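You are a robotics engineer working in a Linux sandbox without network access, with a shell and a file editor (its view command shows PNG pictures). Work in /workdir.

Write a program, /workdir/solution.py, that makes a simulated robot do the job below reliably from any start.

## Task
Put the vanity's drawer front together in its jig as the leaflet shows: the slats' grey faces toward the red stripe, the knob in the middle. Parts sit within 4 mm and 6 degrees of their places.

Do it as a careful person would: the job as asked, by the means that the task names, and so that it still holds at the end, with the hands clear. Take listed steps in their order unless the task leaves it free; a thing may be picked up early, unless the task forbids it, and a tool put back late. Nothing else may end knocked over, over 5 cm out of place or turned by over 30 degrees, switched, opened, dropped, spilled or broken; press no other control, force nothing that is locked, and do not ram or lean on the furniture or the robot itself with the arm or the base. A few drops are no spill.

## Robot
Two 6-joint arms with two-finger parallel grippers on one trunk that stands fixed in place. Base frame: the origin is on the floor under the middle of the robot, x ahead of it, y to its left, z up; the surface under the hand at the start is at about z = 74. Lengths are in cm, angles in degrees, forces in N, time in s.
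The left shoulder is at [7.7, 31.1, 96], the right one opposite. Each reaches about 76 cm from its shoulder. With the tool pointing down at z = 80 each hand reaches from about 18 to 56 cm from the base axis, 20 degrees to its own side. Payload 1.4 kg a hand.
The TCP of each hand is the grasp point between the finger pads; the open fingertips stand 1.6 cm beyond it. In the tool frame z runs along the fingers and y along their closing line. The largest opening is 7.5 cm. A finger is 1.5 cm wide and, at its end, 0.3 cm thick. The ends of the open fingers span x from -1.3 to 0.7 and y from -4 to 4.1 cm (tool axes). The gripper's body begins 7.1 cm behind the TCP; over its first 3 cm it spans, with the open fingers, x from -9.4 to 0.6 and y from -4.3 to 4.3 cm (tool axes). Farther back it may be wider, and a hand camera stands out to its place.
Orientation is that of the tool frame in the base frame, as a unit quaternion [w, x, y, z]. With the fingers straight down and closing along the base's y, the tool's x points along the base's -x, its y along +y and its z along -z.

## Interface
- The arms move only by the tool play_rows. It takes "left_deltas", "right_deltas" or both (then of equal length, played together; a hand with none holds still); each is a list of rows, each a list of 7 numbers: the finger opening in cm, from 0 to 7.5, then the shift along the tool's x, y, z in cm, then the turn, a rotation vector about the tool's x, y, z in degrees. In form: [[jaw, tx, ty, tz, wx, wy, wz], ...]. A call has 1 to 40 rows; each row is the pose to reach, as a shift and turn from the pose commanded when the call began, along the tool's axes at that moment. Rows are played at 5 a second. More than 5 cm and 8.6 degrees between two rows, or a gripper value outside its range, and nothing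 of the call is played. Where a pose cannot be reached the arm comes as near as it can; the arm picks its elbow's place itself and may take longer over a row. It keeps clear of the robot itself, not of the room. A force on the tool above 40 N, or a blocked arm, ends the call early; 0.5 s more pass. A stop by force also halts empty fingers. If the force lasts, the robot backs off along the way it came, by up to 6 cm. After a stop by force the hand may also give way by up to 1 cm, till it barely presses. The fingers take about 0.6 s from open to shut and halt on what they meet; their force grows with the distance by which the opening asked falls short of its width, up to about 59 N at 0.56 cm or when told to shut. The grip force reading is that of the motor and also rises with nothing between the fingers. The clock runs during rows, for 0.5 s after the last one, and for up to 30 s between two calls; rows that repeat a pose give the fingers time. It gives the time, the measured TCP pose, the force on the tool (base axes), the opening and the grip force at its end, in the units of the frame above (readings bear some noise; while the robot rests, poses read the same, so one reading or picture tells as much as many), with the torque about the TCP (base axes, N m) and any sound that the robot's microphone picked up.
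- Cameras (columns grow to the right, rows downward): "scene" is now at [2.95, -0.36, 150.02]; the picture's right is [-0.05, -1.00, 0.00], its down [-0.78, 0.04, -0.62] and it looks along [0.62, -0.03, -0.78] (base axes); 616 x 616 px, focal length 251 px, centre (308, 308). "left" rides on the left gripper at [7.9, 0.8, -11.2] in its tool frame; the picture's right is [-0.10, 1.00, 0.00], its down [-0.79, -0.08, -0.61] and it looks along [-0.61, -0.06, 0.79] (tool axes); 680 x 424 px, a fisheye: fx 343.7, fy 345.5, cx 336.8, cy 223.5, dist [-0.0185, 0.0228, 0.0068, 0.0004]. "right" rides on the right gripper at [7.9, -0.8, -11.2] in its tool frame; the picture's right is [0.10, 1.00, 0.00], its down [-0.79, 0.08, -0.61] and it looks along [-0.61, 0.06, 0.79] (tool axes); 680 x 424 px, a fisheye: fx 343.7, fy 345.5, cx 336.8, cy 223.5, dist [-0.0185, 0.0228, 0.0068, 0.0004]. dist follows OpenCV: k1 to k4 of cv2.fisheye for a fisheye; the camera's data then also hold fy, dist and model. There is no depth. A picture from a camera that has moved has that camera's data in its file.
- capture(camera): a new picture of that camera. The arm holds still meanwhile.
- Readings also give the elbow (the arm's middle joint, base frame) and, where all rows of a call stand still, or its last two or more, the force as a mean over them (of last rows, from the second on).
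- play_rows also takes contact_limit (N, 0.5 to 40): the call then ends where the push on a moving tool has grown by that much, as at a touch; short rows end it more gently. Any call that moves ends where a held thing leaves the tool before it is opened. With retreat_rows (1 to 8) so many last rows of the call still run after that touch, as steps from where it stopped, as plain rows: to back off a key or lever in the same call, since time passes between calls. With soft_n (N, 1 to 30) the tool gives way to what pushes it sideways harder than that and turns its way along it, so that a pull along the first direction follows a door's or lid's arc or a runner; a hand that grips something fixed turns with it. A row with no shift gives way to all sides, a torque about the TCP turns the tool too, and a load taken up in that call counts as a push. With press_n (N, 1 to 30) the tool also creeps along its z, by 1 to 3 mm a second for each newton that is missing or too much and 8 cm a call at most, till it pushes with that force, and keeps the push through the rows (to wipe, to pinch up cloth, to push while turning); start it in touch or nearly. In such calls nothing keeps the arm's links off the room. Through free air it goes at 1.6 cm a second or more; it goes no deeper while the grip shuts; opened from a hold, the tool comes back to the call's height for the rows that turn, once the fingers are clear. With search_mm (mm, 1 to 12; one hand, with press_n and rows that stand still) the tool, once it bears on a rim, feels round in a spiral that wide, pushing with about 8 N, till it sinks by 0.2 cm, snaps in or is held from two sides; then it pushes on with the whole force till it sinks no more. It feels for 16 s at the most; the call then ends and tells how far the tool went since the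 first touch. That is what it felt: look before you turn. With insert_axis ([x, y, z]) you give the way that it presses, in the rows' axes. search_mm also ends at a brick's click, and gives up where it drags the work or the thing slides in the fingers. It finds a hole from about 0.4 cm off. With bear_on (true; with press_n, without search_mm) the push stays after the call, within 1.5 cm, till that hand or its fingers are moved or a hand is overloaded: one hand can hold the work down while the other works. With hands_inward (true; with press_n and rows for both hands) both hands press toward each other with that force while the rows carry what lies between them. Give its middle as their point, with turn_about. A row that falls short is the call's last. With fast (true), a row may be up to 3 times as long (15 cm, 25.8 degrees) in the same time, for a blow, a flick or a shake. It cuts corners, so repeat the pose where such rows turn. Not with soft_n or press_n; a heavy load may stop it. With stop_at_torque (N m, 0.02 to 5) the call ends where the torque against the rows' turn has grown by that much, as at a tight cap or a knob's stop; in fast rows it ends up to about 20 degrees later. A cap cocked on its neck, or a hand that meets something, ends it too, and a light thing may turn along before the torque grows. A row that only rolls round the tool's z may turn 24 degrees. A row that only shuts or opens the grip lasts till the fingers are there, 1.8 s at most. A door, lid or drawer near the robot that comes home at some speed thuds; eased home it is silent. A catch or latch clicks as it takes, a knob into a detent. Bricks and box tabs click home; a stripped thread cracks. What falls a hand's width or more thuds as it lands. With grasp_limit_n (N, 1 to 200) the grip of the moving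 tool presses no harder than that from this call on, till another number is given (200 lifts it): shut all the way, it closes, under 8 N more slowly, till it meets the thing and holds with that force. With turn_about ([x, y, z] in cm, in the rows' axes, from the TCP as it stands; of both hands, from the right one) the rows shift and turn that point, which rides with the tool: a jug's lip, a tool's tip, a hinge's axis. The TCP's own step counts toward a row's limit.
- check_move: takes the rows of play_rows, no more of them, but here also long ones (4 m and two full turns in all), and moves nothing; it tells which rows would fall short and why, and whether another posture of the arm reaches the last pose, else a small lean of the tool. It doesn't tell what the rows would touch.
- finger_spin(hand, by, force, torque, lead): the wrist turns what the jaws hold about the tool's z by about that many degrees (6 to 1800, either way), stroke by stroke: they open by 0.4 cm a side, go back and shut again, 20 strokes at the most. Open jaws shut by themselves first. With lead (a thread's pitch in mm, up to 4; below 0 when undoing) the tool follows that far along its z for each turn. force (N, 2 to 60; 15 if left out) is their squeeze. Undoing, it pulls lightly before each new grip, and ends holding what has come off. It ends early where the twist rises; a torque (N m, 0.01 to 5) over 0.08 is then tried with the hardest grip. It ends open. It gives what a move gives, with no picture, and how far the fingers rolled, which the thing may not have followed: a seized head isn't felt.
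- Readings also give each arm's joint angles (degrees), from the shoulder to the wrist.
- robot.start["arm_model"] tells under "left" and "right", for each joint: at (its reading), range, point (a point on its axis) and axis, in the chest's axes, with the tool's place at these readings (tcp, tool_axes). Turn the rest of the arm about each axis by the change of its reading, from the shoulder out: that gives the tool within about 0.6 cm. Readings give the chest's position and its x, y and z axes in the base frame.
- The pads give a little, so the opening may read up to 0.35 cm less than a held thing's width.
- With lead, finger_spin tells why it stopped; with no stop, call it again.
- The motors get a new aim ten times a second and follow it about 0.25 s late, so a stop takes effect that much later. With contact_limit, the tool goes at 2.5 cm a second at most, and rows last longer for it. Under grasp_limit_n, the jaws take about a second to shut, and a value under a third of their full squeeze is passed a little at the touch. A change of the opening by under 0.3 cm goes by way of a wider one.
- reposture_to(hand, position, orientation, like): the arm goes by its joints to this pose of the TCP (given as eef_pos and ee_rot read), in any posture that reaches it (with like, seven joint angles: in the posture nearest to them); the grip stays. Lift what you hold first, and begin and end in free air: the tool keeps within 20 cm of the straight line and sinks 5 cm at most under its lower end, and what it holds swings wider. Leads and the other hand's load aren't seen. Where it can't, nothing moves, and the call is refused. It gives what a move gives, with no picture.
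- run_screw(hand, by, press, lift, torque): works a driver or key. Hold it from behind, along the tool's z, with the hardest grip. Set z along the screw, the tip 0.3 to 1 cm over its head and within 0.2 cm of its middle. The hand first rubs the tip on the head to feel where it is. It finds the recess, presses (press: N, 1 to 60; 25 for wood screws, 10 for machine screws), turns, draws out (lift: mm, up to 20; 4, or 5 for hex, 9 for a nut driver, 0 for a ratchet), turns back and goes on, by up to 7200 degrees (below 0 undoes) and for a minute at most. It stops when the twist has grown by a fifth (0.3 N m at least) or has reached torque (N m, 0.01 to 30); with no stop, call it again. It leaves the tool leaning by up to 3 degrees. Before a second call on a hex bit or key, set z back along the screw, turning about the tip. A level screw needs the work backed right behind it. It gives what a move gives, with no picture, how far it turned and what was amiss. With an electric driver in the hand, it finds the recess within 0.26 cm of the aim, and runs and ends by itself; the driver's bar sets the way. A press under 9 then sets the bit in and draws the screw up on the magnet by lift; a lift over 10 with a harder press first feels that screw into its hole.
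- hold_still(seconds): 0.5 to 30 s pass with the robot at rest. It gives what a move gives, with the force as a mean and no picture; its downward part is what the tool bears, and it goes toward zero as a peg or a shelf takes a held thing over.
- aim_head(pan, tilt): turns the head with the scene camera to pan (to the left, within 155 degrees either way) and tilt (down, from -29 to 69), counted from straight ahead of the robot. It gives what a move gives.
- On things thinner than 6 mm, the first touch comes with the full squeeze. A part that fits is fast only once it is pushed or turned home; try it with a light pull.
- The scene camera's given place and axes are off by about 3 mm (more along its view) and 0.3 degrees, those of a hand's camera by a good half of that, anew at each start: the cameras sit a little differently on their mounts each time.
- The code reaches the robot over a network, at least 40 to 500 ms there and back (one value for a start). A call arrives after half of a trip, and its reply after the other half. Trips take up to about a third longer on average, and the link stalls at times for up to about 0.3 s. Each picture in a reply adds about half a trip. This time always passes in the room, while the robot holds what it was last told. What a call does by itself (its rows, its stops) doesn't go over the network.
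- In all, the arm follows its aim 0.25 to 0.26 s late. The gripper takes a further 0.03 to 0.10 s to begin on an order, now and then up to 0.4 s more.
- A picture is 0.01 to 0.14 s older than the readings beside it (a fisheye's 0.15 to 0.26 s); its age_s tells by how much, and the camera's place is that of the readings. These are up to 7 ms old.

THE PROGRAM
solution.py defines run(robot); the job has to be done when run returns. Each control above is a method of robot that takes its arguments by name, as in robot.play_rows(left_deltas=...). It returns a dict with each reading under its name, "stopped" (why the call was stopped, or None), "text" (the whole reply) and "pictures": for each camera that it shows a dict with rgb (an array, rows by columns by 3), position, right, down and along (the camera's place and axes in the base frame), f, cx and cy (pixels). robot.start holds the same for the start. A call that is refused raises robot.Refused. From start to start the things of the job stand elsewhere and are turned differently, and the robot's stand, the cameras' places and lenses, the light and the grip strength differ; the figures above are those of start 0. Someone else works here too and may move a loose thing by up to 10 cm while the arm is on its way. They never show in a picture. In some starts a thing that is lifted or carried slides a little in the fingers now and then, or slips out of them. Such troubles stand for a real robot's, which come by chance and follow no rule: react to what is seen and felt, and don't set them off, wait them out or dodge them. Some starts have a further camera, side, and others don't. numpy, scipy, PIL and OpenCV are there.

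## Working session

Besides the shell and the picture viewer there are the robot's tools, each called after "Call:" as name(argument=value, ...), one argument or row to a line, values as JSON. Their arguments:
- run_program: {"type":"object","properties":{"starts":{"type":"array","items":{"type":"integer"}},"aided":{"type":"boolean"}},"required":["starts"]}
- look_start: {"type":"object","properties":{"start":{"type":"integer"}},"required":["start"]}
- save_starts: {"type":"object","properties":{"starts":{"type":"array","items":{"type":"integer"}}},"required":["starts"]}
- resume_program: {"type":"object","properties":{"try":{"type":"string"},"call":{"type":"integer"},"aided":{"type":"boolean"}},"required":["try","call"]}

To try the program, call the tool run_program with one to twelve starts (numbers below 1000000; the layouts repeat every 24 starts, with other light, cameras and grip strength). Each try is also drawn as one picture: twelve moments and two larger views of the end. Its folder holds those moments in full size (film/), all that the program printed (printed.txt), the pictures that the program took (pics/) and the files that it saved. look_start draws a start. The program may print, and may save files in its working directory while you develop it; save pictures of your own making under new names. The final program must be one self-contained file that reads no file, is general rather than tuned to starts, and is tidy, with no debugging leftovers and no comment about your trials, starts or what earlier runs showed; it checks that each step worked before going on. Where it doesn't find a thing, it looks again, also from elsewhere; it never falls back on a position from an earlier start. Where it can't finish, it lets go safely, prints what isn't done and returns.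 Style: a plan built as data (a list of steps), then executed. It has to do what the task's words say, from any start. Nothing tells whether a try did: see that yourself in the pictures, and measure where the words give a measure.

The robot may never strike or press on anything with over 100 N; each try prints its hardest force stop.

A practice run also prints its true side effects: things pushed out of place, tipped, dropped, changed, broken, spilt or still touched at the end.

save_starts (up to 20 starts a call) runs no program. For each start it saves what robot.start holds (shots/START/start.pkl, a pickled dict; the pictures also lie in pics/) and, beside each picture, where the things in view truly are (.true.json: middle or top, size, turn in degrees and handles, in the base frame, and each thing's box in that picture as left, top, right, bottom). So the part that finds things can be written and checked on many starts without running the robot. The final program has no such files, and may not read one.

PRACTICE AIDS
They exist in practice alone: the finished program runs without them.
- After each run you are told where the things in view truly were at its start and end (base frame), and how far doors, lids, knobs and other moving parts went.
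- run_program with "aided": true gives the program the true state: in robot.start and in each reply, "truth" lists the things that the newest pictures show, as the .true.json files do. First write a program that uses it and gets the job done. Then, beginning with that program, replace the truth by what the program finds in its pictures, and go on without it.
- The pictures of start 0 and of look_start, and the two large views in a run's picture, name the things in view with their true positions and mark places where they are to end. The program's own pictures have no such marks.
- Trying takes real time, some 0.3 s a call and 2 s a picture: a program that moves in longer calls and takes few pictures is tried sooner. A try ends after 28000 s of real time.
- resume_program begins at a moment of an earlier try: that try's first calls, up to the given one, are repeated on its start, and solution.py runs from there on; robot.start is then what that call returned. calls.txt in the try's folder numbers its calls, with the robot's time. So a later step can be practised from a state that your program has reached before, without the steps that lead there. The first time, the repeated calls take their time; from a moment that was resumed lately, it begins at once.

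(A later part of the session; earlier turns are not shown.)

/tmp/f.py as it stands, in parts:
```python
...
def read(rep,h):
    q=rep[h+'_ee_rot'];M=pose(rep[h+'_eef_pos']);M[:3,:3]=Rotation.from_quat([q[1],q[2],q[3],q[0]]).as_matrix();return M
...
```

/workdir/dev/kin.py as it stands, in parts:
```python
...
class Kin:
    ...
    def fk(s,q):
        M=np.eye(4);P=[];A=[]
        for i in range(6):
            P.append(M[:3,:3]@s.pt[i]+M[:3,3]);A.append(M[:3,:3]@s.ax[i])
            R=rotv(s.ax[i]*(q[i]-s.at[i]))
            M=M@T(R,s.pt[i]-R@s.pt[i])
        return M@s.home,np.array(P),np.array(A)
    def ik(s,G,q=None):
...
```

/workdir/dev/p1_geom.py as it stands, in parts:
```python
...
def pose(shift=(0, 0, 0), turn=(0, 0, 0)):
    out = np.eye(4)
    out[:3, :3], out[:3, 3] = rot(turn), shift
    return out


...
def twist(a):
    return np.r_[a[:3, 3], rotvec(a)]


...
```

View /workdir/v/a.png

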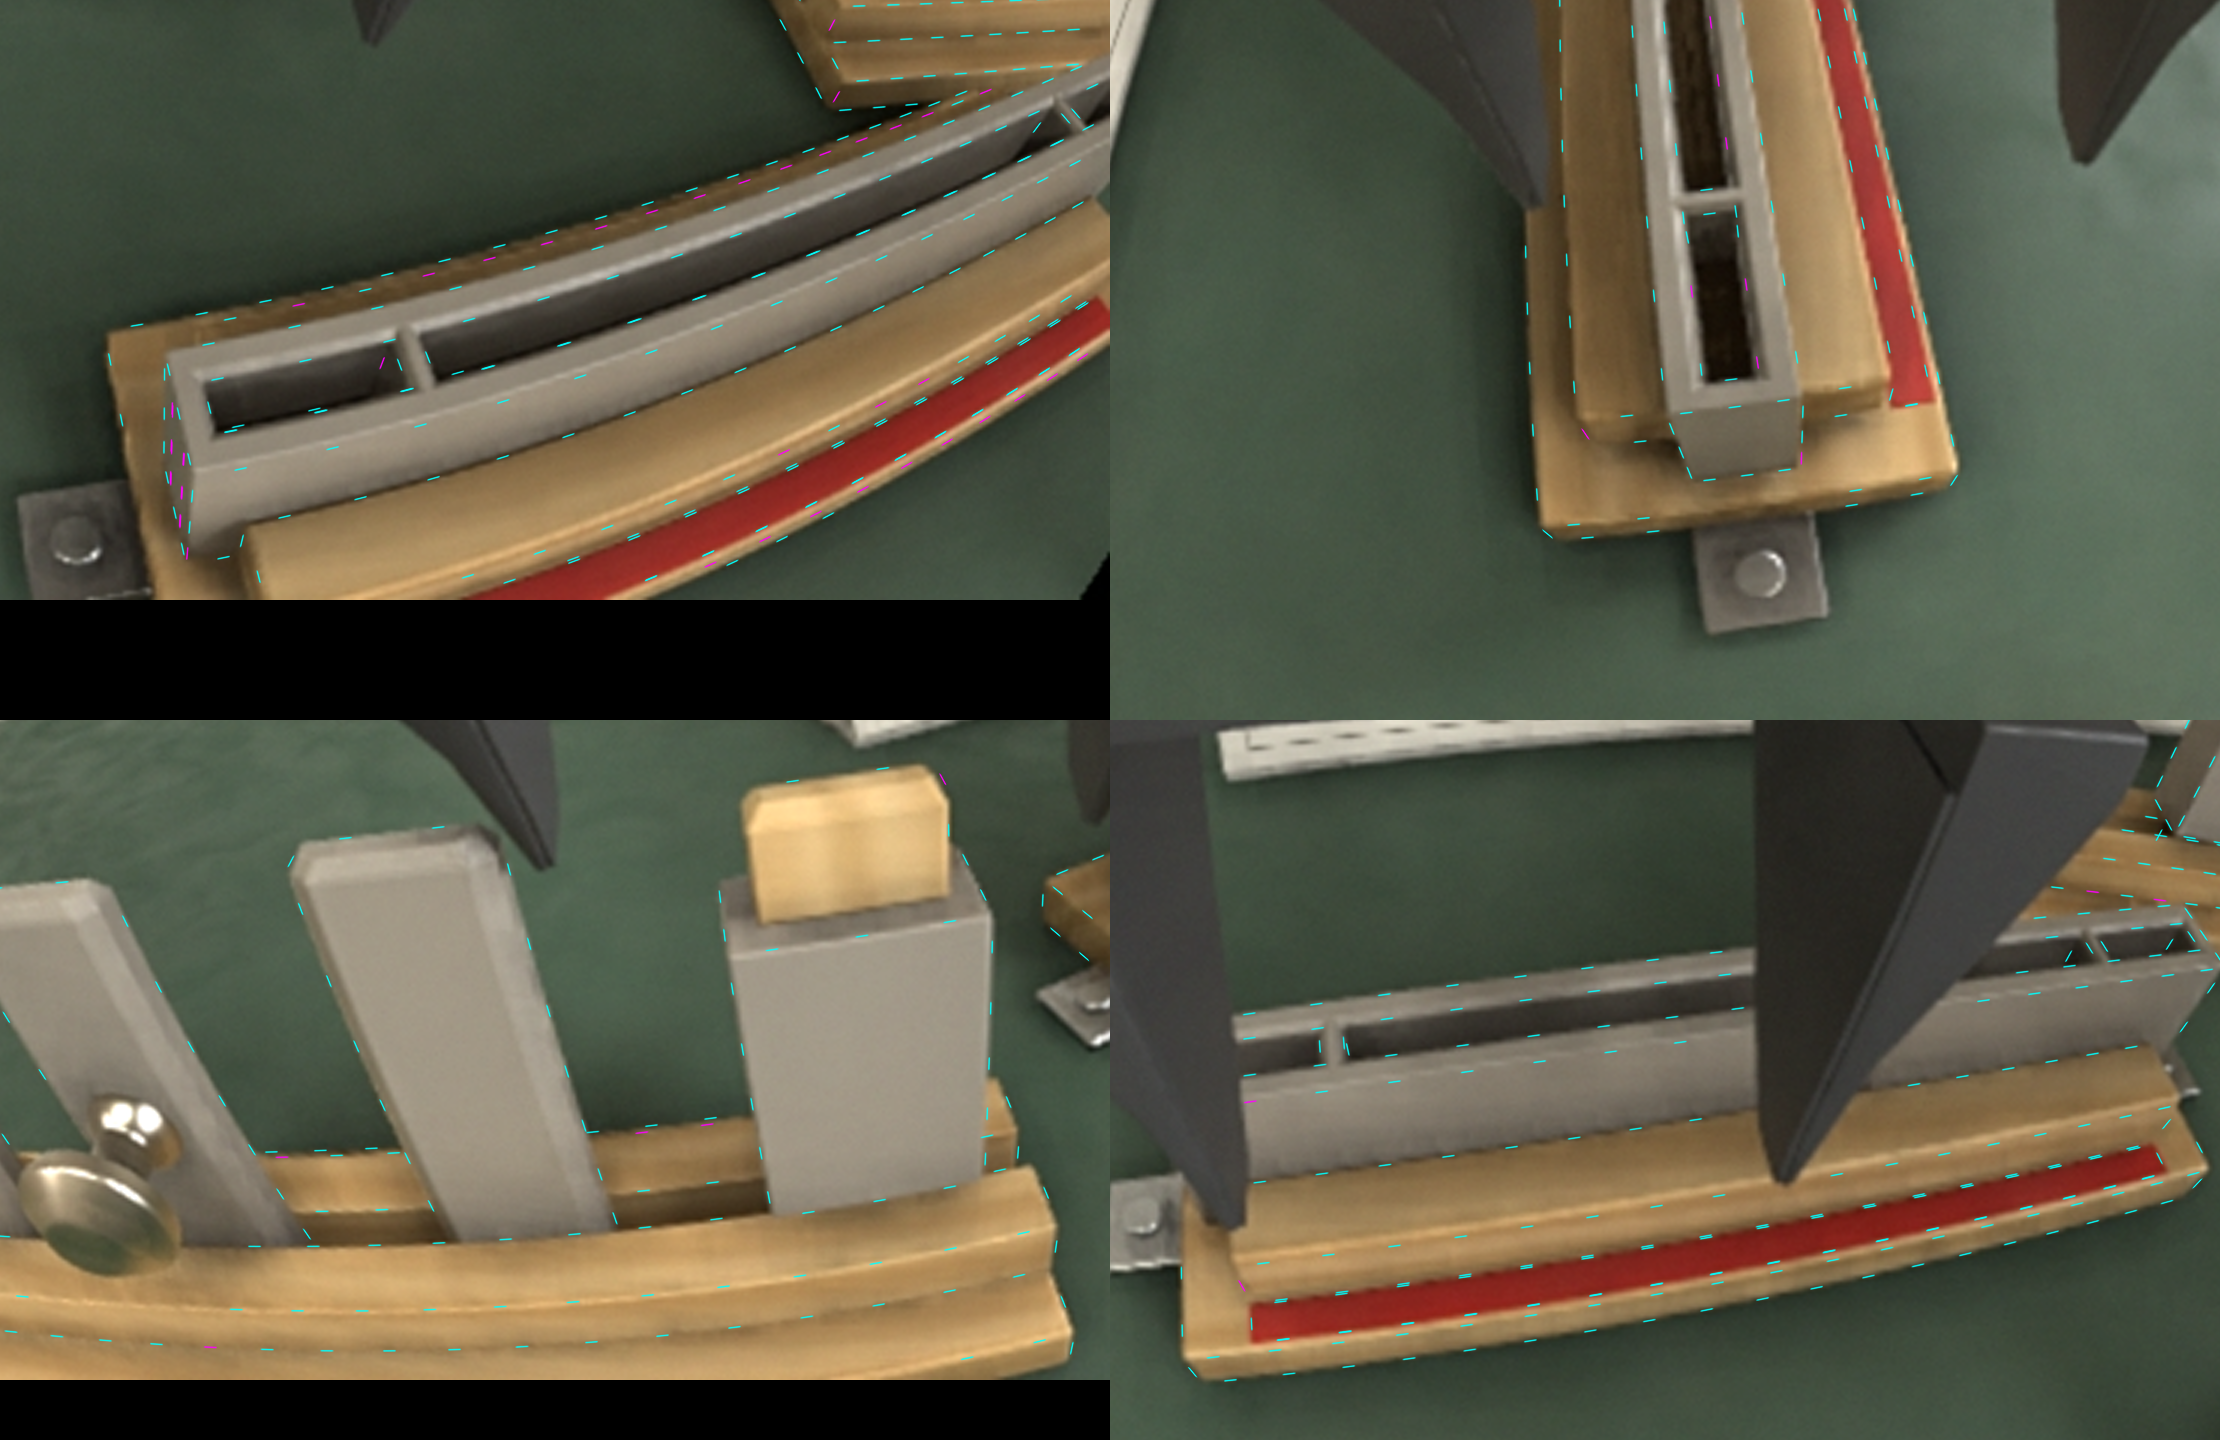

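```bash
cd /workdir; cat > /tmp/j.py <<'EOF'
for f in ('p1_geom','dbg'): exec(open(f'dev/{f}.py').read())
import sys;sys.path.insert(0,'dev')
from kin import Kin
import pickle
from scipy.optimize import least_squares
d=pickle.load(open('shots/0/start.pkl','rb'))
C=pickle.load(open('dev/cams.pkl','rb'))
for h,mt in (('left',[7.88,0.77,-11.26,-28.4,-31.3,91.7]),('right',[7.86,-0.72,-11.18,-30.49,-27.6,81.03])):
    K=Kin(d['arm_model'][h],np.array(d['chest position']));M=pose(mt[:3],mt[3:])
    D=[]
    for c,r,c0,c1 in C:
        if c!=h: continue
        t0=c0@inv(M);t1=c1@inv(M);q,e=K.ik(t0);q1,e1=K.ik(t1,q)
        D.append((q,t0,t1));print(q,q1-q,twist(inv(t0)@t1),round(e1,2))
    for mode in (0,1,2):
        def res(x):
            R=[]
            for q,t0,t1 in D:
                dq=x[:6].copy()
                if mode:
                    F,P,A=K.fk(q);com=(F@[-4.4,0,-12,1])[:3]
                    dq+=x[12:18]*np.einsum('ij,ij->i',A,np.cross(com-P,[0,0,-1]))/np.array([30,30,25,10,10,5])
                if mode==2: dq+=x[18:24]*(q-K.at)/60
                R.append(twist(inv(K.fk(q+dq)[0]@pose(x[6:9],x[9:12]))@t1)*[1,1,1,.3,.3,.3])
            return np.r_[np.ravel(R)/.1,x[:6]/2,x[6:9]/.2,x[9:12]/.3,x[12:]/2]
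        s=least_squares(res,np.zeros(24));r=s.fun[:6*len(D)].reshape(-1,6)*.1/[1,1,1,.3,.3,.3]
        print(h,mode,s.x,'\n  rms',r.std(0),'med',np.median(np.abs(r),0))
EOF
python3 /tmp/j.py
```

```text
[37.11 36.2  70.22 73.08 89.63 36.89] [-0.46  1.85 -1.47  1.06  0.27 -3.99] [-0.31  0.58  0.59 -1.05  1.02  3.52] 0.0
[26.74 57.97 46.9  61.33 96.54 26.03] [-0.11  3.64 -5.8   3.88  0.09 -4.02] [-0.02  0.37  0.57 -0.81  1.53  4.11] 0.01
[ 29.1   41.48  82.24  25.37 106.02  24.83] [-0.49  2.29 -2.66  2.02 -0.2  -4.38] [ 0.18  0.6   0.85 -0.7   1.55  4.43] 0.0
[ 36.76  47.53  68.11  34.64 109.78  31.28] [-0.73  2.38 -2.62  1.64 -0.54 -4.81] [ 0.16  0.72  1.03 -0.57  1.42  4.68] 0.0
[34.58 55.4  41.29 62.45 91.9   4.46] [-0.12  4.07 -6.18  4.03  0.14 -4.08] [ 0.2   0.46  0.77 -0.26  1.91  4.03] 0.0
[ 35.89  46.35  58.34  57.51  82.09 -22.55] [-0.14  2.72 -3.09  2.37  0.46 -3.86] [0.38 0.53 0.8  0.36 1.99 3.45] 0.0
[ 37.31  52.43  59.03  58.74  78.21 -51.52] [-0.04  2.41 -2.85  2.42  0.82 -3.61] [0.5  0.31 0.63 1.05 1.81 3.17] 0.0
[ 37.18  60.47  45.04  73.9   89.59 -52.77] [ 0.09  2.82 -3.74  2.6   0.74 -3.51] [0.16 0.29 0.62 0.95 1.58 3.6 ] 0.0
[ 33.55  39.55  70.37  70.44  90.02 -76.42] [ 0.35  1.73 -1.2   1.23  0.55 -3.28] [-0.08  0.1   0.67  1.6   0.91  3.64] 0.0
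[35.59 44.82 60.49 74.47 90.01 -4.58] [-0.23  2.54 -2.87  2.11  0.4  -3.71] [-0.05  0.57  0.55 -0.19  1.81  3.48] 0.0
[12.54 37.37 72.9  69.77 90.25 -4.45] [ 0.09  2.02 -2.39  1.84 -0.03 -3.58] [-0.14  0.22  0.3   0.19  1.46  3.68] 0.0
[18.71 42.06 73.39 64.82 90.13  1.5 ] [-0.33  2.23 -2.8   2.17  0.05 -3.82] [-0.15  0.53  0.32 -0.03  1.59  3.49] 0.0
[ 19.14  17.11 114.93  18.38  90.93   1.78] [-0.27  1.95 -1.6   1.2  -0.13 -4.06] [0.17 0.45 0.62 0.01 1.56 3.85] 0.0
[ 15.06   3.57 149.04 -27.11  88.61  -0.93] [ 0.02  2.24 -1.73  1.15 -0.28 -4.15] [0.37 0.24 0.7  0.37 1.64 4.12] 0.0
[ -2.07  15.98 114.14  20.83  80.54 -16.56] [ 0.47  1.71 -1.53  1.22 -0.12 -3.35] [ 0.02 -0.04  0.55  0.78  1.26  3.53] 0.0
[  1.57  40.01  73.01  66.32  89.84 -15.67] [ 0.05  1.89 -2.39  1.76 -0.28 -3.41] [-0.2   0.2   0.27  0.64  1.11  3.45] 0.0
[  1.05  25.85  92.96  51.06  73.09 -57.37] [ 0.73  1.36 -1.38  1.31  0.25 -2.92] [-0.24 -0.    0.42  1.16  0.86  3.23] 0.0
[   1.73   36.8    74.77   70.58   80.16 -105.11] [ 0.49  1.06 -0.49  0.57 -0.1  -2.88] [-0.32  0.19  0.61  1.12 -0.41  3.17] 0.0
[ 14.48  42.51  65.01  72.34  79.88 -92.62] [ 0.19  1.45 -1.56  1.44  0.29 -3.26] [-0.    0.17  0.41  1.37  0.2   3.22] 0.0
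[  13.72   51.87   48.66   83.6    80.78 -116.47] [ 0.4   1.79 -2.1   1.68  0.13 -1.53] [-0.21  0.29  0.57  1.32 -0.53  3.38] 0.6
[ 13.51  47.76  51.55  80.86  89.73 -27.04] [ 0.21  2.93 -4.01  2.69 -0.08 -3.42] [-0.24  0.18  0.43  0.85  1.38  3.62] 0.0
[ 2.66 34.1  81.14 65.59 90.04 75.33] [-0.15  1.78 -1.64  1.22 -0.16 -3.9 ] [-0.09  0.21  0.47 -1.26  0.55  3.74] 0.0
[-2.81 44.95 62.08 72.42 90.11 86.68] [-0.04  1.5  -1.28  0.98 -0.13 -3.91] [ 0.    0.33  0.57 -1.18  0.24  3.88] 0.0
[36.49 60.55 32.05 85.72 89.63 36.31] [-0.55  3.74 -5.46  2.28  0.16 -4.1 ] [-0.45  0.61  0.74 -0.75  0.8   3.54] 0.29
[35.48 66.14 34.19 79.58 89.64 35.46] [-0.36  4.07 -6.15  3.74  0.2  -4.11] [-0.17  0.64  0.71 -1.08  1.28  3.75] 0.0
[29.45 54.51 59.81 66.14 89.72 29.41] [-0.25  2.63 -3.25  2.31  0.15 -3.98] [-0.16  0.49  0.6  -0.91  1.43  3.73] 0.0
[ 45.36  32.64  97.43  28.25 110.53  41.11] [-0.97  2.09 -1.66  1.21 -0.35 -4.93] [ 0.02  0.84  0.98 -1.15  1.44  4.65] 0.0
[ 55.11  31.36 123.71 -14.55 132.28  39.88] [-1.27  2.06 -0.97 -0.72 -0.41 -6.02] [ 0.3   0.84  1.15 -0.88  0.51  5.54] 0.0
[ 32.99  42.57  62.92  68.38  81.5  -56.53] [ 0.19  2.02 -2.04  1.83  0.56 -3.5 ] [0.17 0.19 0.6  1.26 1.42 3.43] 0.0
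[ 31.89  42.45  77.33  48.8   73.17 -56.32] [ 0.27  2.   -2.14  2.02  0.75 -3.63] [0.29 0.17 0.59 1.21 1.58 3.35] 0.0
left 0 [-0.18  1.32 -1.17  1.3   0.07 -3.82 -0.24  0.01  0.18  0.05  0.21  0.08  0.    0.    0.    0.    0.    0.    0.    0.    0.    0.    0.    0.  ] 
  rms [0.17 0.19 0.17 0.2  0.31 0.25] med [0.1  0.14 0.09 0.15 0.18 0.16]
left 1 [-0.16  1.36 -1.63  1.43  0.15 -3.79 -0.21 -0.01  0.3   0.14  0.22  0.09 -0.   -0.05  0.21  0.78 -1.67  0.07  0.    0.    0.    0.    0.    0.  ] 
  rms [0.17 0.16 0.16 0.23 0.35 0.22] med [0.11 0.13 0.08 0.16 0.24 0.16]
left 2 [ 0.8   0.39 -1.98  1.88  0.18 -3.7  -0.2  -0.03  0.3   0.12  0.11  0.09 -0.    0.73  0.41  0.13  0.65  0.08 -0.97  0.13  0.69  0.06  0.15 -0.16] 
  rms [0.09 0.09 0.12 0.21 0.34 0.31] med [0.04 0.05 0.07 0.12 0.23 0.23]
[34.98 33.79 74.09 71.53 89.77 34.93] [-0.31 -0.58  1.1  -0.75  0.11 -0.94] [-0.03 -0.34  0.1  -0.05 -0.26 -0.64] 0.0
[21.48 59.07 36.4  83.88 89.87 21.53] [-0.14 -1.01  2.04 -1.27  0.07 -1.01] [ 0.03 -0.23  0.07 -0.03 -0.27 -0.87] 0.0
[ 27.65  30.74  92.84  24.99 105.31  23.3 ] [-0.37 -0.27  0.47 -0.02 -0.06 -1.06] [ 0.07 -0.44  0.    0.22  0.17 -0.81] 0.0
[ 32.01  40.21  72.29  49.42  81.08 -26.17] [-0.28 -0.22  0.62 -0.7   0.17 -1.05] [ 0.13 -0.34  0.05  0.39 -0.21 -0.84] 0.0
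[ 33.38  45.9   68.29  57.04  77.52 -55.36] [-0.07 -0.34  0.81 -0.97  0.35 -0.73] [ 0.11 -0.2   0.05  0.63  0.   -0.77] 0.01
[ 32.87  42.35  65.66  72.54  89.77 -77.06] [ 0.42 -0.27  0.67 -0.97 -0.01 -0.5 ] [-0.35 -0.12  0.11  0.57 -0.13 -0.92] 0.0
[ 8.18 40.73 68.92 51.52 96.97 19.6 ] [-0.38 -0.59  0.9  -0.43 -0.34 -1.54] [ 0.06 -0.39 -0.08 -0.24 -0.01 -1.18] 0.0
[ 11.14  23.35 106.46  13.33 105.18  19.31] [-0.58 -0.58  0.73 -0.26 -0.46 -1.19] [ 0.04 -0.5  -0.1  -0.1   0.04 -0.71] 0.0
[  9.95  49.66  52.71  69.22  71.65 -65.28] [-0.15 -0.18  0.32 -0.56 -0.05 -0.82] [ 0.05 -0.23 -0.03  0.4  -0.21 -0.82] 0.0
[ -1.08  31.2   83.15  48.7   79.35 -29.79] [-0.17  0.02 -0.14 -0.11 -0.19 -1.1 ] [-0.07 -0.21 -0.04  0.01 -0.29 -0.98] 0.0
[  8.85  17.71 111.46  50.48  90.     8.86] [-0.32 -0.28  0.38 -0.46 -0.05 -1.07] [-0.03 -0.22  0.03 -0.1  -0.36 -0.76] 0.0
[ 13.05  11.75 123.99  42.41  80.45 -76.53] [-0.01 -0.36  0.47 -0.88 -0.12 -0.73] [-0.06 -0.19  0.03  0.72 -0.3  -0.86] 0.0
[ -20.51   17.54  118.03   55.8    62.36 -113.15] [-0.16 -0.48  0.4  -0.94 -0.58 -0.89] [-0.04 -0.34 -0.08  1.16 -0.18 -1.24] 0.01
[ 11.5   11.64 107.55  32.52 102.04  21.19] [-0.5  -0.61  0.52 -0.04 -0.29 -1.16] [ 0.03 -0.42 -0.14 -0.07 -0.03 -0.7 ] 0.0
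[ 7.28 40.48 62.41 67.16 93.86 20.03] [-0.17 -0.76  1.17 -0.64 -0.02 -1.05] [ 0.1  -0.26 -0.07 -0.08 -0.23 -0.87] 0.0
[ 28.7   39.48  68.12  67.23  81.48 -60.71] [-0.04 -0.11  0.31 -0.66  0.22 -0.63] [ 0.02 -0.22  0.05  0.52 -0.03 -0.66] 0.0
[ 23.86  36.77  88.26  45.01  67.71 -63.99] [ 0.22 -0.22  0.41 -0.73  0.31 -0.64] [-0.1  -0.12  0.06  0.5   0.06 -1.05] 0.0
right 0 [-0.08 -0.33  0.69 -0.56 -0.27 -0.95 -0.05 -0.24 -0.05  0.34  0.07  0.02  0.    0.    0.    0.    0.    0.    0.    0.    0.    0.    0.    0.  ] 
  rms [0.11 0.08 0.07 0.2  0.18 0.15] med [0.08 0.07 0.06 0.15 0.11 0.1 ]
right 1 [-0.09 -1.37  0.69 -0.45 -0.2  -0.92 -0.07 -0.21  0.12  0.24 -0.    0.02  0.    0.59 -0.03  0.57  0.62 -0.    0.    0.    0.    0.    0.    0.  ] 
  rms [0.1  0.06 0.06 0.16 0.15 0.13] med [0.06 0.05 0.04 0.08 0.09 0.08]
right 2 [-0.12 -0.67  0.49 -0.6  -0.22 -0.93 -0.08 -0.21  0.08  0.25  0.01  0.02  0.   -0.03  0.24  0.46  0.52 -0.    0.03  0.27 -0.22 -0.12 -0.05  0.  ] 
  rms [0.09 0.06 0.06 0.15 0.16 0.13] med [0.05 0.05 0.05 0.08 0.1  0.09]
```

```bash
cd /workdir; ls -la . dev runs; wc -l dev/*.py; cat dev/p1_geom.py
```

```text
.:
total 40
drwxr-xr-x  8 agent agent 4096 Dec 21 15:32 .
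drwxr-xr-x 22 root  root  4096 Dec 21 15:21 ..
drwxr-xr-x  2 agent agent 4096 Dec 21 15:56 dev
drwxr-xr-x  2 agent agent 4096 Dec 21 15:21 pics
drwxr-xr-x  6 agent agent 4096 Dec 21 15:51 runs
drwxr-xr-x 26 agent agent 4096 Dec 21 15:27 shots
-rw-r--r--  1 agent agent 4978 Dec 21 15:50 solution.py
drwxr-xr-x  3 agent agent 4096 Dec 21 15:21 start0
drwxr-xr-x  2 agent agent 4096 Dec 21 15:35 v

dev:
total 39880
drwxr-xr-x 2 agent agent     4096 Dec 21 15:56 .
drwxr-xr-x 8 agent agent     4096 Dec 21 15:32 ..
-rw-r--r-- 1 agent agent      835 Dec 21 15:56 G.json
-rw-r--r-- 1 agent agent     4126 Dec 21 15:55 calib.py
-rw-r--r-- 1 agent agent 40767635 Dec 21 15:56 cams.pkl
-rw-r--r-- 1 agent agent     1469 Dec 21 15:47 dbg.py
-rw-r--r-- 1 agent agent     2094 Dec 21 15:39 ex_base.py
-rw-r--r-- 1 agent agent     1542 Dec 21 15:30 kin.py
-rw-r--r-- 1 agent agent      696 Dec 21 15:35 mont.py
-rw-r--r-- 1 agent agent     4259 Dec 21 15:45 p1_geom.py
-rw-r--r-- 1 agent agent    12832 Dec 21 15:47 p2_view.py
-rw-r--r-- 1 agent agent     1633 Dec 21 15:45 shapes_par.py

runs:
total 24
drwxr-xr-x 6 agent agent 4096 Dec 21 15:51 .
drwxr-xr-x 8 agent agent 4096 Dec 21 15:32 ..
drwxr-xr-x 3 agent agent 4096 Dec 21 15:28 003_start1
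drwxr-xr-x 4 agent agent 4096 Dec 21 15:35 004_start0
drwxr-xr-x 4 agent agent 4096 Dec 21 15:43 005_start0
drwxr-xr-x 4 agent agent 4096 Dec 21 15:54 006_start0
   78 dev/calib.py
   25 dev/dbg.py
   44 dev/ex_base.py
   32 dev/kin.py
   16 dev/mont.py
  108 dev/p1_geom.py
  233 dev/p2_view.py
   20 dev/shapes_par.py
  556 total
import itertools

import cv2
import numpy as np
from scipy.spatial import ConvexHull
from scipy.spatial.transform import Rotation

# ---------------------------------------------------------------- poses
# A pose is a 4 x 4 matrix. Lengths are in cm and angles in degrees. A twist is
# a shift and a rotation vector, both along the axes of the pose that it moves.


def rot(vector):
    return cv2.Rodrigues(np.radians(np.asarray(vector, float)))[0]


def rotvec(matrix):
    return Rotation.from_matrix(matrix[:3, :3]).as_rotvec(degrees=True)


def pose(shift=(0, 0, 0), turn=(0, 0, 0)):
    out = np.eye(4)
    out[:3, :3], out[:3, 3] = rot(turn), shift
    return out


def inv(a):
    out = np.eye(4)
    out[:3, :3], out[:3, 3] = a[:3, :3].T, -a[:3, :3].T @ a[:3, 3]
    return out


def twist(a):
    return np.r_[a[:3, 3], rotvec(a)]


def apply(a, points):
    return np.asarray(points, float) @ a[:3, :3].T + a[:3, 3]


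def unit(v):
    return v / np.maximum(np.linalg.norm(v, axis=-1, keepdims=True), 1e-9)


def heading_of(a):
    return np.degrees(np.arctan2(a[1, 0], a[0, 0]))


def tool_pose(point, heading=0.0, pitch=0.0):
    """Fingers down, the camera facing along heading, then leant forward by pitch."""
    return pose(point, (0, 0, heading)) @ pose(turn=(0, 180 - pitch, 0))


# ---------------------------------------------------------------- shapes
# Every thing has x across it (its front is at -x), y along it and z up.

TABLE, WOOD, RED, GREY, DARK, METAL, HAND = range(7)


class Shape:
    """Convex pieces, with their edges cut into short segments."""

    def __init__(self, pieces, step=1.3):
        self.corners = [np.asarray(points, float) for points, _ in pieces]
        planes, paints, ends, normals, self.first = [], [], [], [], []
        for points, (_, paint) in zip(self.corners, pieces):
            hull = ConvexHull(points).equations
            faces = hull[np.unique(hull.round(5) + 0.0, axis=0, return_index=True)[1]]
            self.first.append(len(planes))
            planes += list(faces)
            paints += [paint(face[:3]) if callable(paint) else paint for face in faces]
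            on_face = np.abs(points @ faces[:, :3].T + faces[:, 3]) < 1e-4
            for i, j in itertools.combinations(range(len(points)), 2):
                shared = np.flatnonzero(on_face[i] & on_face[j])
                length = np.linalg.norm(points[i] - points[j])
                if len(shared) == 2 and length > 0.38 and paints[-1] < METAL:
                    cuts = np.linspace(points[i], points[j], max(1, round(length / step)) + 1)
                    ends += list(zip(cuts[:-1], cuts[1:]))
                    normals += [faces[shared, :3]] * (len(cuts) - 1)
        self.planes, self.paints = np.array(planes), np.array(paints)
        self.ends, self.normals = np.reshape(ends, (-1, 2, 3)), np.reshape(normals, (-1, 2, 3))
        self.points = np.vstack(self.corners)
        self.low, self.high = self.points.min(0), self.points.max(0)

    def cast(self, origin, rays):
        """How far each ray runs before it meets the shape, and the face that it meets."""
        reach, face = np.full(len(rays), np.inf), np.zeros(len(rays), int)
        with np.errstate(divide="ignore", invalid="ignore"):
            slabs = (np.array([self.low, self.high])[:, None] - origin) / rays
            near = np.flatnonzero(slabs.min(0).max(1) <= slabs.max(0).min(1))
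            slope = rays[near] @ self.planes[:, :3].T
            run = -(self.planes[:, :3] @ origin + self.planes[:, 3]) / slope
        entering, leaving = np.where(slope < 0, run, -np.inf), np.where(slope >= 0, run, np.inf)
        for a, b in zip(self.first, self.first[1:] + [len(self.planes)]):
            enter = entering[:, a:b].max(1)
            hit = (enter < leaving[:, a:b].min(1)) & (enter > 0) & (enter < reach[near])
            reach[near[hit]] = enter[hit]
            face[near[hit]] = a + entering[hit, a:b].argmax(1)
        return reach, face


def box(xs, ys, zs):
    return np.array(list(itertools.product(xs, ys, zs)), float)


def bevelled(thickness, width, height, bevel):
    half = np.array([thickness, width, height]) / 2
    return np.vstack([box(*[(-h, h) for h in half - bevel * (1 - axis)]) for axis in np.eye(3)])
```

```bash
cd /workdir; cat dev/p2_view.py; cat dev/shapes_par.py; cat dev/G.json
```

```text
# ---------------------------------------------------------------- pictures

TABLE_Z = 74.0
# log(R/G), log(B/G) of each material and their spread, with the table's green as the reference
TINTS = {TABLE: (-0.19, -0.13, 0.05), WOOD: (0.22, -0.42, 0.085), RED: (0.85, -0.25, 0.2), GREY: (0.04, -0.07, 0.05)}


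class Thing:
    """A pose relative to a parent, with a shape if it can be seen."""

    def __init__(self, shape=None, local=np.eye(4), parent=None, name=""):
        self.shape, self.local, self.parent, self.name = shape, local.copy(), parent, name

    @property
    def world(self):
        return self.local if self.parent is None else self.parent.world @ self.local

    def lineage(self):
        return [self] + (self.parent.lineage() if self.parent else [])

    def attach(self, parent):
        self.local, self.parent = self.world if parent is None else inv(parent.world) @ self.world, parent


def camera_pose(picture):
    out = pose(picture["position"])
    axes = np.array([picture["right"], picture["down"], picture["along"]], float).T
    out[:3, :3] = Rotation.from_matrix(axes).as_matrix()
    return out


class View:
    """A picture, its lens, and for each pixel how likely each material is."""

    def __init__(self, picture, camera=None, blinds=()):
        self.camera, self.blinds = camera or Thing(local=camera_pose(picture)), list(blinds)
        self.focal = np.array([picture["f"], picture.get("fy", picture["f"])])
        self.centre = np.array([picture["cx"], picture["cy"]]) - 0.5
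        self.dist = picture.get("dist")
        self.rgb = np.asarray(picture["rgb"], np.float32)
        self.size = np.array(self.rgb.shape[1::-1])
        logs = np.log(cv2.GaussianBlur(self.rgb, (0, 0), 0.7) + 4)
        tint = logs[..., [0, 2]] - logs[..., [1]]
        green = (tint[..., 0] < -0.09) & (tint[..., 1] < -0.02) & (logs[..., 1] > 3.4)
        self.table_level = np.median(logs[green, 1]) if green.sum() > 2000 else 4.1
        if green.sum() > 2000:
            tint -= np.clip(np.median(tint[green], axis=0) - TINTS[TABLE][:2], -0.12, 0.12).astype(np.float32)
        self.level = logs[..., 1] - self.table_level
        odds = np.zeros(self.rgb.shape[:2] + (5,), np.float32)
        for paint, (red, blue, spread) in TINTS.items():
            odds[..., paint] = (1 + ((tint - np.float32([red, blue])) ** 2).sum(2) / spread ** 2 / 4) ** -3
        odds /= odds.sum(2, keepdims=True) + 1e-4
        odds[..., GREY] *= np.clip((self.level + 0.35) / 0.3, 0.1, 1)
        odds[..., DARK] = np.clip((0.35 - self.level) / 0.4, 0.05, 1)
        self.odds = odds

    def bend(self, angle):
        return angle * (1 + sum(k * angle ** (2 * i + 2) for i, k in enumerate(self.dist)))

    def pixels(self, points):
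        """Where points of the base frame show in the picture."""
        local = apply(inv(self.camera.world), points)
        if self.dist is None:
            return local[..., :2] / np.maximum(local[..., 2:], 0.1) * self.focal + self.centre
        off_axis = np.linalg.norm(local[..., :2], axis=-1, keepdims=True) + 1e-9
        angle = np.minimum(np.arctan2(off_axis, local[..., 2:]), 1.5)
        return local[..., :2] / off_axis * self.bend(angle) * self.focal + self.centre

    def rays(self, pixels):
        flat = (np.asarray(pixels, float) - self.centre) / self.focal
        local = np.c_[flat, np.ones(len(flat))]
        if self.dist is not None:
            radius = np.linalg.norm(flat, axis=1) + 1e-9
            angle = np.interp(radius, self.bend(np.linspace(0, 1.5, 300)), np.linspace(0, 1.5, 300))
            local = np.c_[flat * (np.sin(angle) / radius)[:, None], np.cos(angle)]
        return unit(local) @ self.camera.world[:3, :3].T

    def inside(self, pixels, margin=3):
        return ((pixels > margin) & (pixels < self.size - 1 - margin)).all(-1)

    def cast(self, pixels, things):
        """What the model puts at these pixels: distance, material, normal and index of the thing."""
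        origin, rays = self.camera.world[:3, 3], self.rays(pixels)
        reach = np.where(rays[:, 2] < -0.01, (TABLE_Z - origin[2]) / np.minimum(rays[:, 2], -0.01), 1e4) + 1.0
        paint, normal, owner = np.full(len(rays), TABLE), np.tile([0, 0, 1.0], (len(rays), 1)), np.full(len(rays), -1)
        for index, thing in enumerate(list(things) + self.blinds):
            at = thing.world
            run, face = thing.shape.cast(apply(inv(at), origin), rays @ at[:3, :3])
            hit = run < reach
            reach[hit], paint[hit], owner[hit] = run[hit], thing.shape.paints[face[hit]], index
            normal[hit] = thing.shape.planes[face[hit], :3] @ at[:3, :3].T
        return reach, paint, normal, owner


def sample(image, pixels):
    flat = pixels.reshape(len(pixels), -1, 2).astype(np.float32)
    layers = [cv2.remap(np.ascontiguousarray(image[..., i:i + 4]), flat, None, cv2.INTER_LINEAR,
                        borderMode=cv2.BORDER_REPLICATE).reshape(*pixels.shape[:-1], -1)
              for i in range(0, image.shape[2], 4)]
    return np.concatenate(layers, axis=-1)


# ---------------------------------------------------------------- fitting shapes to pictures


class Edges:
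    """The edge segments that a view should show, and the steps in colour found near each."""

    PEAKS = 4

    def __init__(self, view, things, fitted, radius):
        self.view, origin = view, view.camera.world[:3, 3]
        ends, owner, source = [], [], []
        for index, thing in enumerate(things):
            if thing in fitted:
                shape = thing.shape
                facing = np.einsum("nkd,nd->nk", shape.normals, apply(inv(thing.world), origin) - shape.ends[:, 0]) > 0
                sharp = np.einsum("nd,nd->n", shape.normals[:, 0], shape.normals[:, 1]) < 0.5
                shown = np.flatnonzero((facing.sum(1) == 1) | (facing.all(1) & sharp))
                ends.append(apply(thing.world, shape.ends[shown]))
                owner += [index] * len(shown)
                source += list(shown)
        ends, owner, source = np.vstack(ends), np.array(owner, int), np.array(source, int)
        tips, points = view.pixels(ends), ends.mean(1)
        middle, span = view.pixels(points), tips[:, 1] - tips[:, 0]
        normal = unit(span[:, ::-1] * (1, -1))
        keep = view.inside(middle, 5) & (np.linalg.norm(span, axis=1) > 1.2)
        points, owner, source, middle, span, normal = (a[keep] for a in (points, owner, source, middle, span, normal))

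        offsets = (-4, -1, 1, 4)
        reach, paint, facet, _ = (a.reshape(len(offsets), len(points), *a.shape[1:]) for a in view.cast(
            np.vstack([middle + k * normal for k in offsets]), things))
        own = np.linalg.norm(points - origin, axis=1)
        slack = 0.25 + 4 * own / view.focal[0]
        keep = (reach[1:3].max(0) > own - 0.5 * slack) & (np.abs(reach[1:3] - own).min(0) < 1.5 * slack)
        keep &= (reach[1:3].min(0) > own - 3 * slack) & (paint.max(0) < METAL)
        same, apart = paint[1] == paint[2], np.abs(reach[1] - reach[2]) > 2 * slack
        keep &= ~same | apart | ((facet[1] * facet[2]).sum(1) < 0.75)
        self.points, self.owner, self.source = points[keep], owner[keep], source[keep]
        self.middle, self.normal, self.paint = middle[keep], normal[keep], paint[1:3, keep]
        self.trust = np.where(same[keep], 0.15, np.where((self.paint == DARK).any(0), 0.4, 1.0))
        self.trust *= np.minimum(1, np.linalg.norm(span[keep], axis=1) / 8)
        self.shift, self.strength = np.zeros((2, len(self.points), self.PEAKS))
        if len(self.points):
            self._search(span[keep], radius)

    def _search(self, span, radius):
        steps = np.arange(-radius - 3, radius + 3.1, 0.5)
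        grid = (self.middle[:, None, None] + steps[None, :, None, None] * self.normal[:, None, None]
                + np.linspace(-0.4, 0.4, 6)[None, None, :, None] * span[:, None, None])
        colour, odds = sample(self.view.rgb, grid).mean(2), sample(self.view.odds, grid).mean(2)
        rows = np.arange(len(grid))
        change = colour[:, 8:-4] - colour[:, 4:-8]
        light = change.mean(2)
        step = np.sqrt(light ** 2 + 3 * ((change - light[..., None]) ** 2).sum(2)) / (colour[:, 6:-6].mean(2) + 30)
        match = 1.0
        for side, (near, far) in enumerate(((slice(2, -10), slice(-12)), (slice(10, -2), slice(12, None)))):
            paint, other = self.paint[side], self.paint[1 - side]
            there = np.maximum(odds[rows, near, paint], odds[rows, far, paint])
            backdrop = 0.35 - 0.15 * odds[rows, far, other]
            match = match * np.maximum(0.04 + there, np.where(paint == TABLE, 1, 0)[:, None] * backdrop)
        left, here, right = step[:, :-2], step[:, 1:-1], step[:, 2:]
        score = np.where((here >= left) & (here > right), (match * step ** 2 / (step ** 2 + 0.09 ** 2))[:, 1:-1], 0)
        exact = steps[7:-7] + 0.25 * (left - right) / np.minimum(left - 2 * here + right, -1e-9)
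        best = np.argsort(-score, axis=1)[:, :self.PEAKS]
        self.strength = np.take_along_axis(score, best, 1)
        self.shift = np.where(self.strength > 0, np.take_along_axis(exact, best, 1), 0)

    def slopes(self, things, free):
        """Pixels that each segment moves across itself for each component of each free twist."""
        nudge = 0.02 * np.eye(3)
        across = np.stack([((self.view.pixels(self.points + d) - self.middle) * self.normal).sum(1) for d in nudge], 1)
        across /= 0.02
        out = []
        for thing in free:
            carried = np.array([thing in other.lineage() for other in things], float)[self.owner]
            sign = carried - (thing in self.view.camera.lineage())
            local = across @ thing.world[:3, :3] * sign[:, None]
            out += [local, np.radians(np.cross(apply(inv(thing.world), self.points), local))]
        return np.hstack(out)

    def support(self, index):
        """The share of a thing's edges that the picture bears out, and how much edge there is to judge by."""
        mine = self.owner == index
        found = ((np.abs(self.shift) < 1.6) & (self.strength > 0.1)).any(1)
        return (self.trust * found)[mine].sum() / max(self.trust[mine].sum(), 1e-6), self.trust[mine].sum()


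def fit(views, things, free, fitted=None, radii=(8, 4, 3), priors=None):
    """Moves the free things, each within its spread (six numbers), till their edges lie on those of the views."""
    fitted = things if fitted is None else fitted
    priors = {thing: (priors or {}).get(thing, thing.local.copy()) for thing in free}
    spread = np.concatenate([np.maximum(s, 1e-4) for s in free.values()])
    dice = np.random.default_rng(0)
    for radius in radii:
        edges = [Edges(view, things, fitted, radius) for view in views]
        slopes = np.vstack([e.slopes(things, free) for e in edges]) * spread
        shift, strength, trust = (np.concatenate([getattr(e, key) for e in edges]) for key in ("shift", "strength", "trust"))
        drift = np.concatenate([twist(inv(priors[thing]) @ thing.local) for thing in free]) / spread

        def weigh(moves, blur):
            return strength * np.exp(-0.5 * ((shift - (moves @ slopes.T)[..., None]) / blur) ** 2)

        def merit(moves, blur):
            return (trust * np.log(0.05 + weigh(moves, blur).sum(-1))).sum(-1) - 0.5 * ((moves + drift) ** 2).sum(-1)

        def settle(move, blurs):
            for blur in blurs:
                share = weigh(move, blur)
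                share /= 0.05 + share.sum(1, keepdims=True)
                weight = trust / blur ** 2
                normal = slopes.T @ (slopes * (weight * share.sum(1))[:, None]) + np.eye(len(spread))
                move = np.linalg.solve(normal, slopes.T @ (weight * (share * shift).sum(1)) - drift)
            return move

        moves = [settle(np.zeros(len(spread)), np.geomspace(radius / 2, 0.8, 8))]
        if radius > 4:
            moves.append(settle(np.zeros(len(spread)), (1.5, 1.2, 1, 0.8, 0.8)))
            narrow = np.linalg.cholesky(np.linalg.inv(
                slopes.T @ slopes / max(len(slopes), 1) * len(spread) / (0.6 * radius) ** 2 + np.eye(len(spread))))
            trials = dice.standard_normal((300, len(spread))) @ narrow.T
            moves += [settle(move, (2.5, 2, 1.6, 1.2, 1, 0.8)) for move in trials[np.argsort(-merit(trials, 2.5))[:10]]]
        move = moves[int(np.argmax(merit(np.array(moves), 0.9)))]
        for thing, step in zip(free, (move * spread).reshape(-1, 6)):
            thing.local = thing.local @ pose(step[:3], step[3:])
    edges = [Edges(view, things, fitted, 3) for view in views]
    support = {}
    for index, thing in enumerate(things):
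        share, amount = np.array([e.support(index) for e in edges]).T
        support[thing] = float(share @ amount / (amount.sum() + 1.0))
    return support
G=dict(bx=3.5,bx2=3.5,by=12.5,bz=1.2,cx0=1.05,cx1=2.6,cy=11.2,cz=2.6,sx0=2.7,sx1=3.4,sy=11.2,rz=5.7,gw=.45,lead=.12,leadz=.15,gy=8.2,my0=8.6,my1=11.4,
 sbz=1.2,sx_0=.45,sx_1=2.1,ssy=12.5,bev=.2,tw=2.6,tt=.8,tbev=.2,body=3.0,sw=3.2,st=.8,stw=3.8,stt=2.0,rt=1.0)
def make(G):
    g=type('g',(),G)
    P=[(box((-g.bx,g.bx2),(-g.by,g.by),(0,g.bz)),WOOD),(box((-g.sx1,-g.sx0),(-g.sy,g.sy),(g.bz,g.bz+.02)),RED)]
    for s in(-1,1):
        P.append((box((s*g.cx0,s*g.cx1),(-g.cy,g.cy),(g.bz,g.cz)),WOOD))
        P.append(([(s*x,y,z) for y in(-11.9,11.9) for x,z in((g.gw,g.bz),(g.rt,g.bz),(g.rt,g.rz),(g.gw+g.lead,g.rz),(g.gw,g.rz-g.leadz))],(lambda s:lambda n:DARK if n[0]*s<-.99 else GREY)(s)))
        P.append((box((-g.gw-g.lead,g.gw+g.lead),(s*g.my1,s*11.9),(g.bz,g.rz)),(lambda s:lambda n:DARK if n[1]*s<-.99 else GREY)(s)))
        P.append((box((-g.gw-g.lead,g.gw+g.lead),(s*g.gy,s*g.my0),(g.bz,g.rz)),lambda n:GREY if n[2]>.5 else DARK))
        P.append((box((-1.2,1.2),(s*12.5,s*15),(0,.3)),METAL))
    P.append((box((-g.gw,g.gw),(-g.my1,g.my1),(g.bz,g.rz-1.9)),DARK))
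    S={'jig':Shape(P)}
    S['strip']=Shape([(box((-3.5,3.5),(-12.5,12.5),(0,g.sbz)),WOOD)]+[(box((s*g.sx_0,s*g.sx_1),(-g.ssy,g.ssy),(g.sbz,2.6)),WOOD) for s in(-1,1)])
    slat=(bevelled(g.st,g.sw,9.8,g.bev),lambda n:WOOD if n[0]>.9 else GREY)
    S['slat']=Shape([slat])
    S['knob']=Shape([slat,(box((-3.2,-.4),(-1.3,1.3),(-1.3,1.3)),METAL)])
    S['stile']=Shape([(box((-g.stt/2,g.stt/2),(-g.stw/2,g.stw/2),(-g.body,g.body)),GREY),(bevelled(g.tt,g.tw,9.8,g.tbev),WOOD)])
    S['rail']=Shape([(box((-1,1),(-11.9,11.9),(-2.25,2.25)),GREY)])
    return S
{"bx": 3.9935533124572027, "bx2": 4.063950915594816, "by": 12.509771824506029, "bz": 1.4296314911484833, "cx0": 1.0422875289490654, "cx1": 2.8741022305741692, "cy": 10.974331952030871, "cz": 3.1839190311718553, "sx0": 2.9292587190654276, "sx1": 3.777115512277659, "sy": 10.994493758814706, "rz": 5.935787428070513, "gw": 0.402914104935052, "lead": 0.03, "leadz": 0.05993893689151814, "gy": 8.121812038284547, "my0": 8.576314342750967, "my1": 11.457087274651192, "sbz": 1.1977884790284385, "sx_0": 0.4504964825181968, "sx_1": 1.994093075646805, "ssy": 12.552936795095842, "bev": 0.14833002107970283, "tw": 2.894709603390585, "tt": 0.869818761047314, "tbev": 0.15782599915632992, "body": 2.995084584881429, "sw": 3.2256317601678615, "st": 0.7734487218901602, "stw": 3.803173597330701, "stt": 1.9656632538350949, "rt": 1.0337259517779136}
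```

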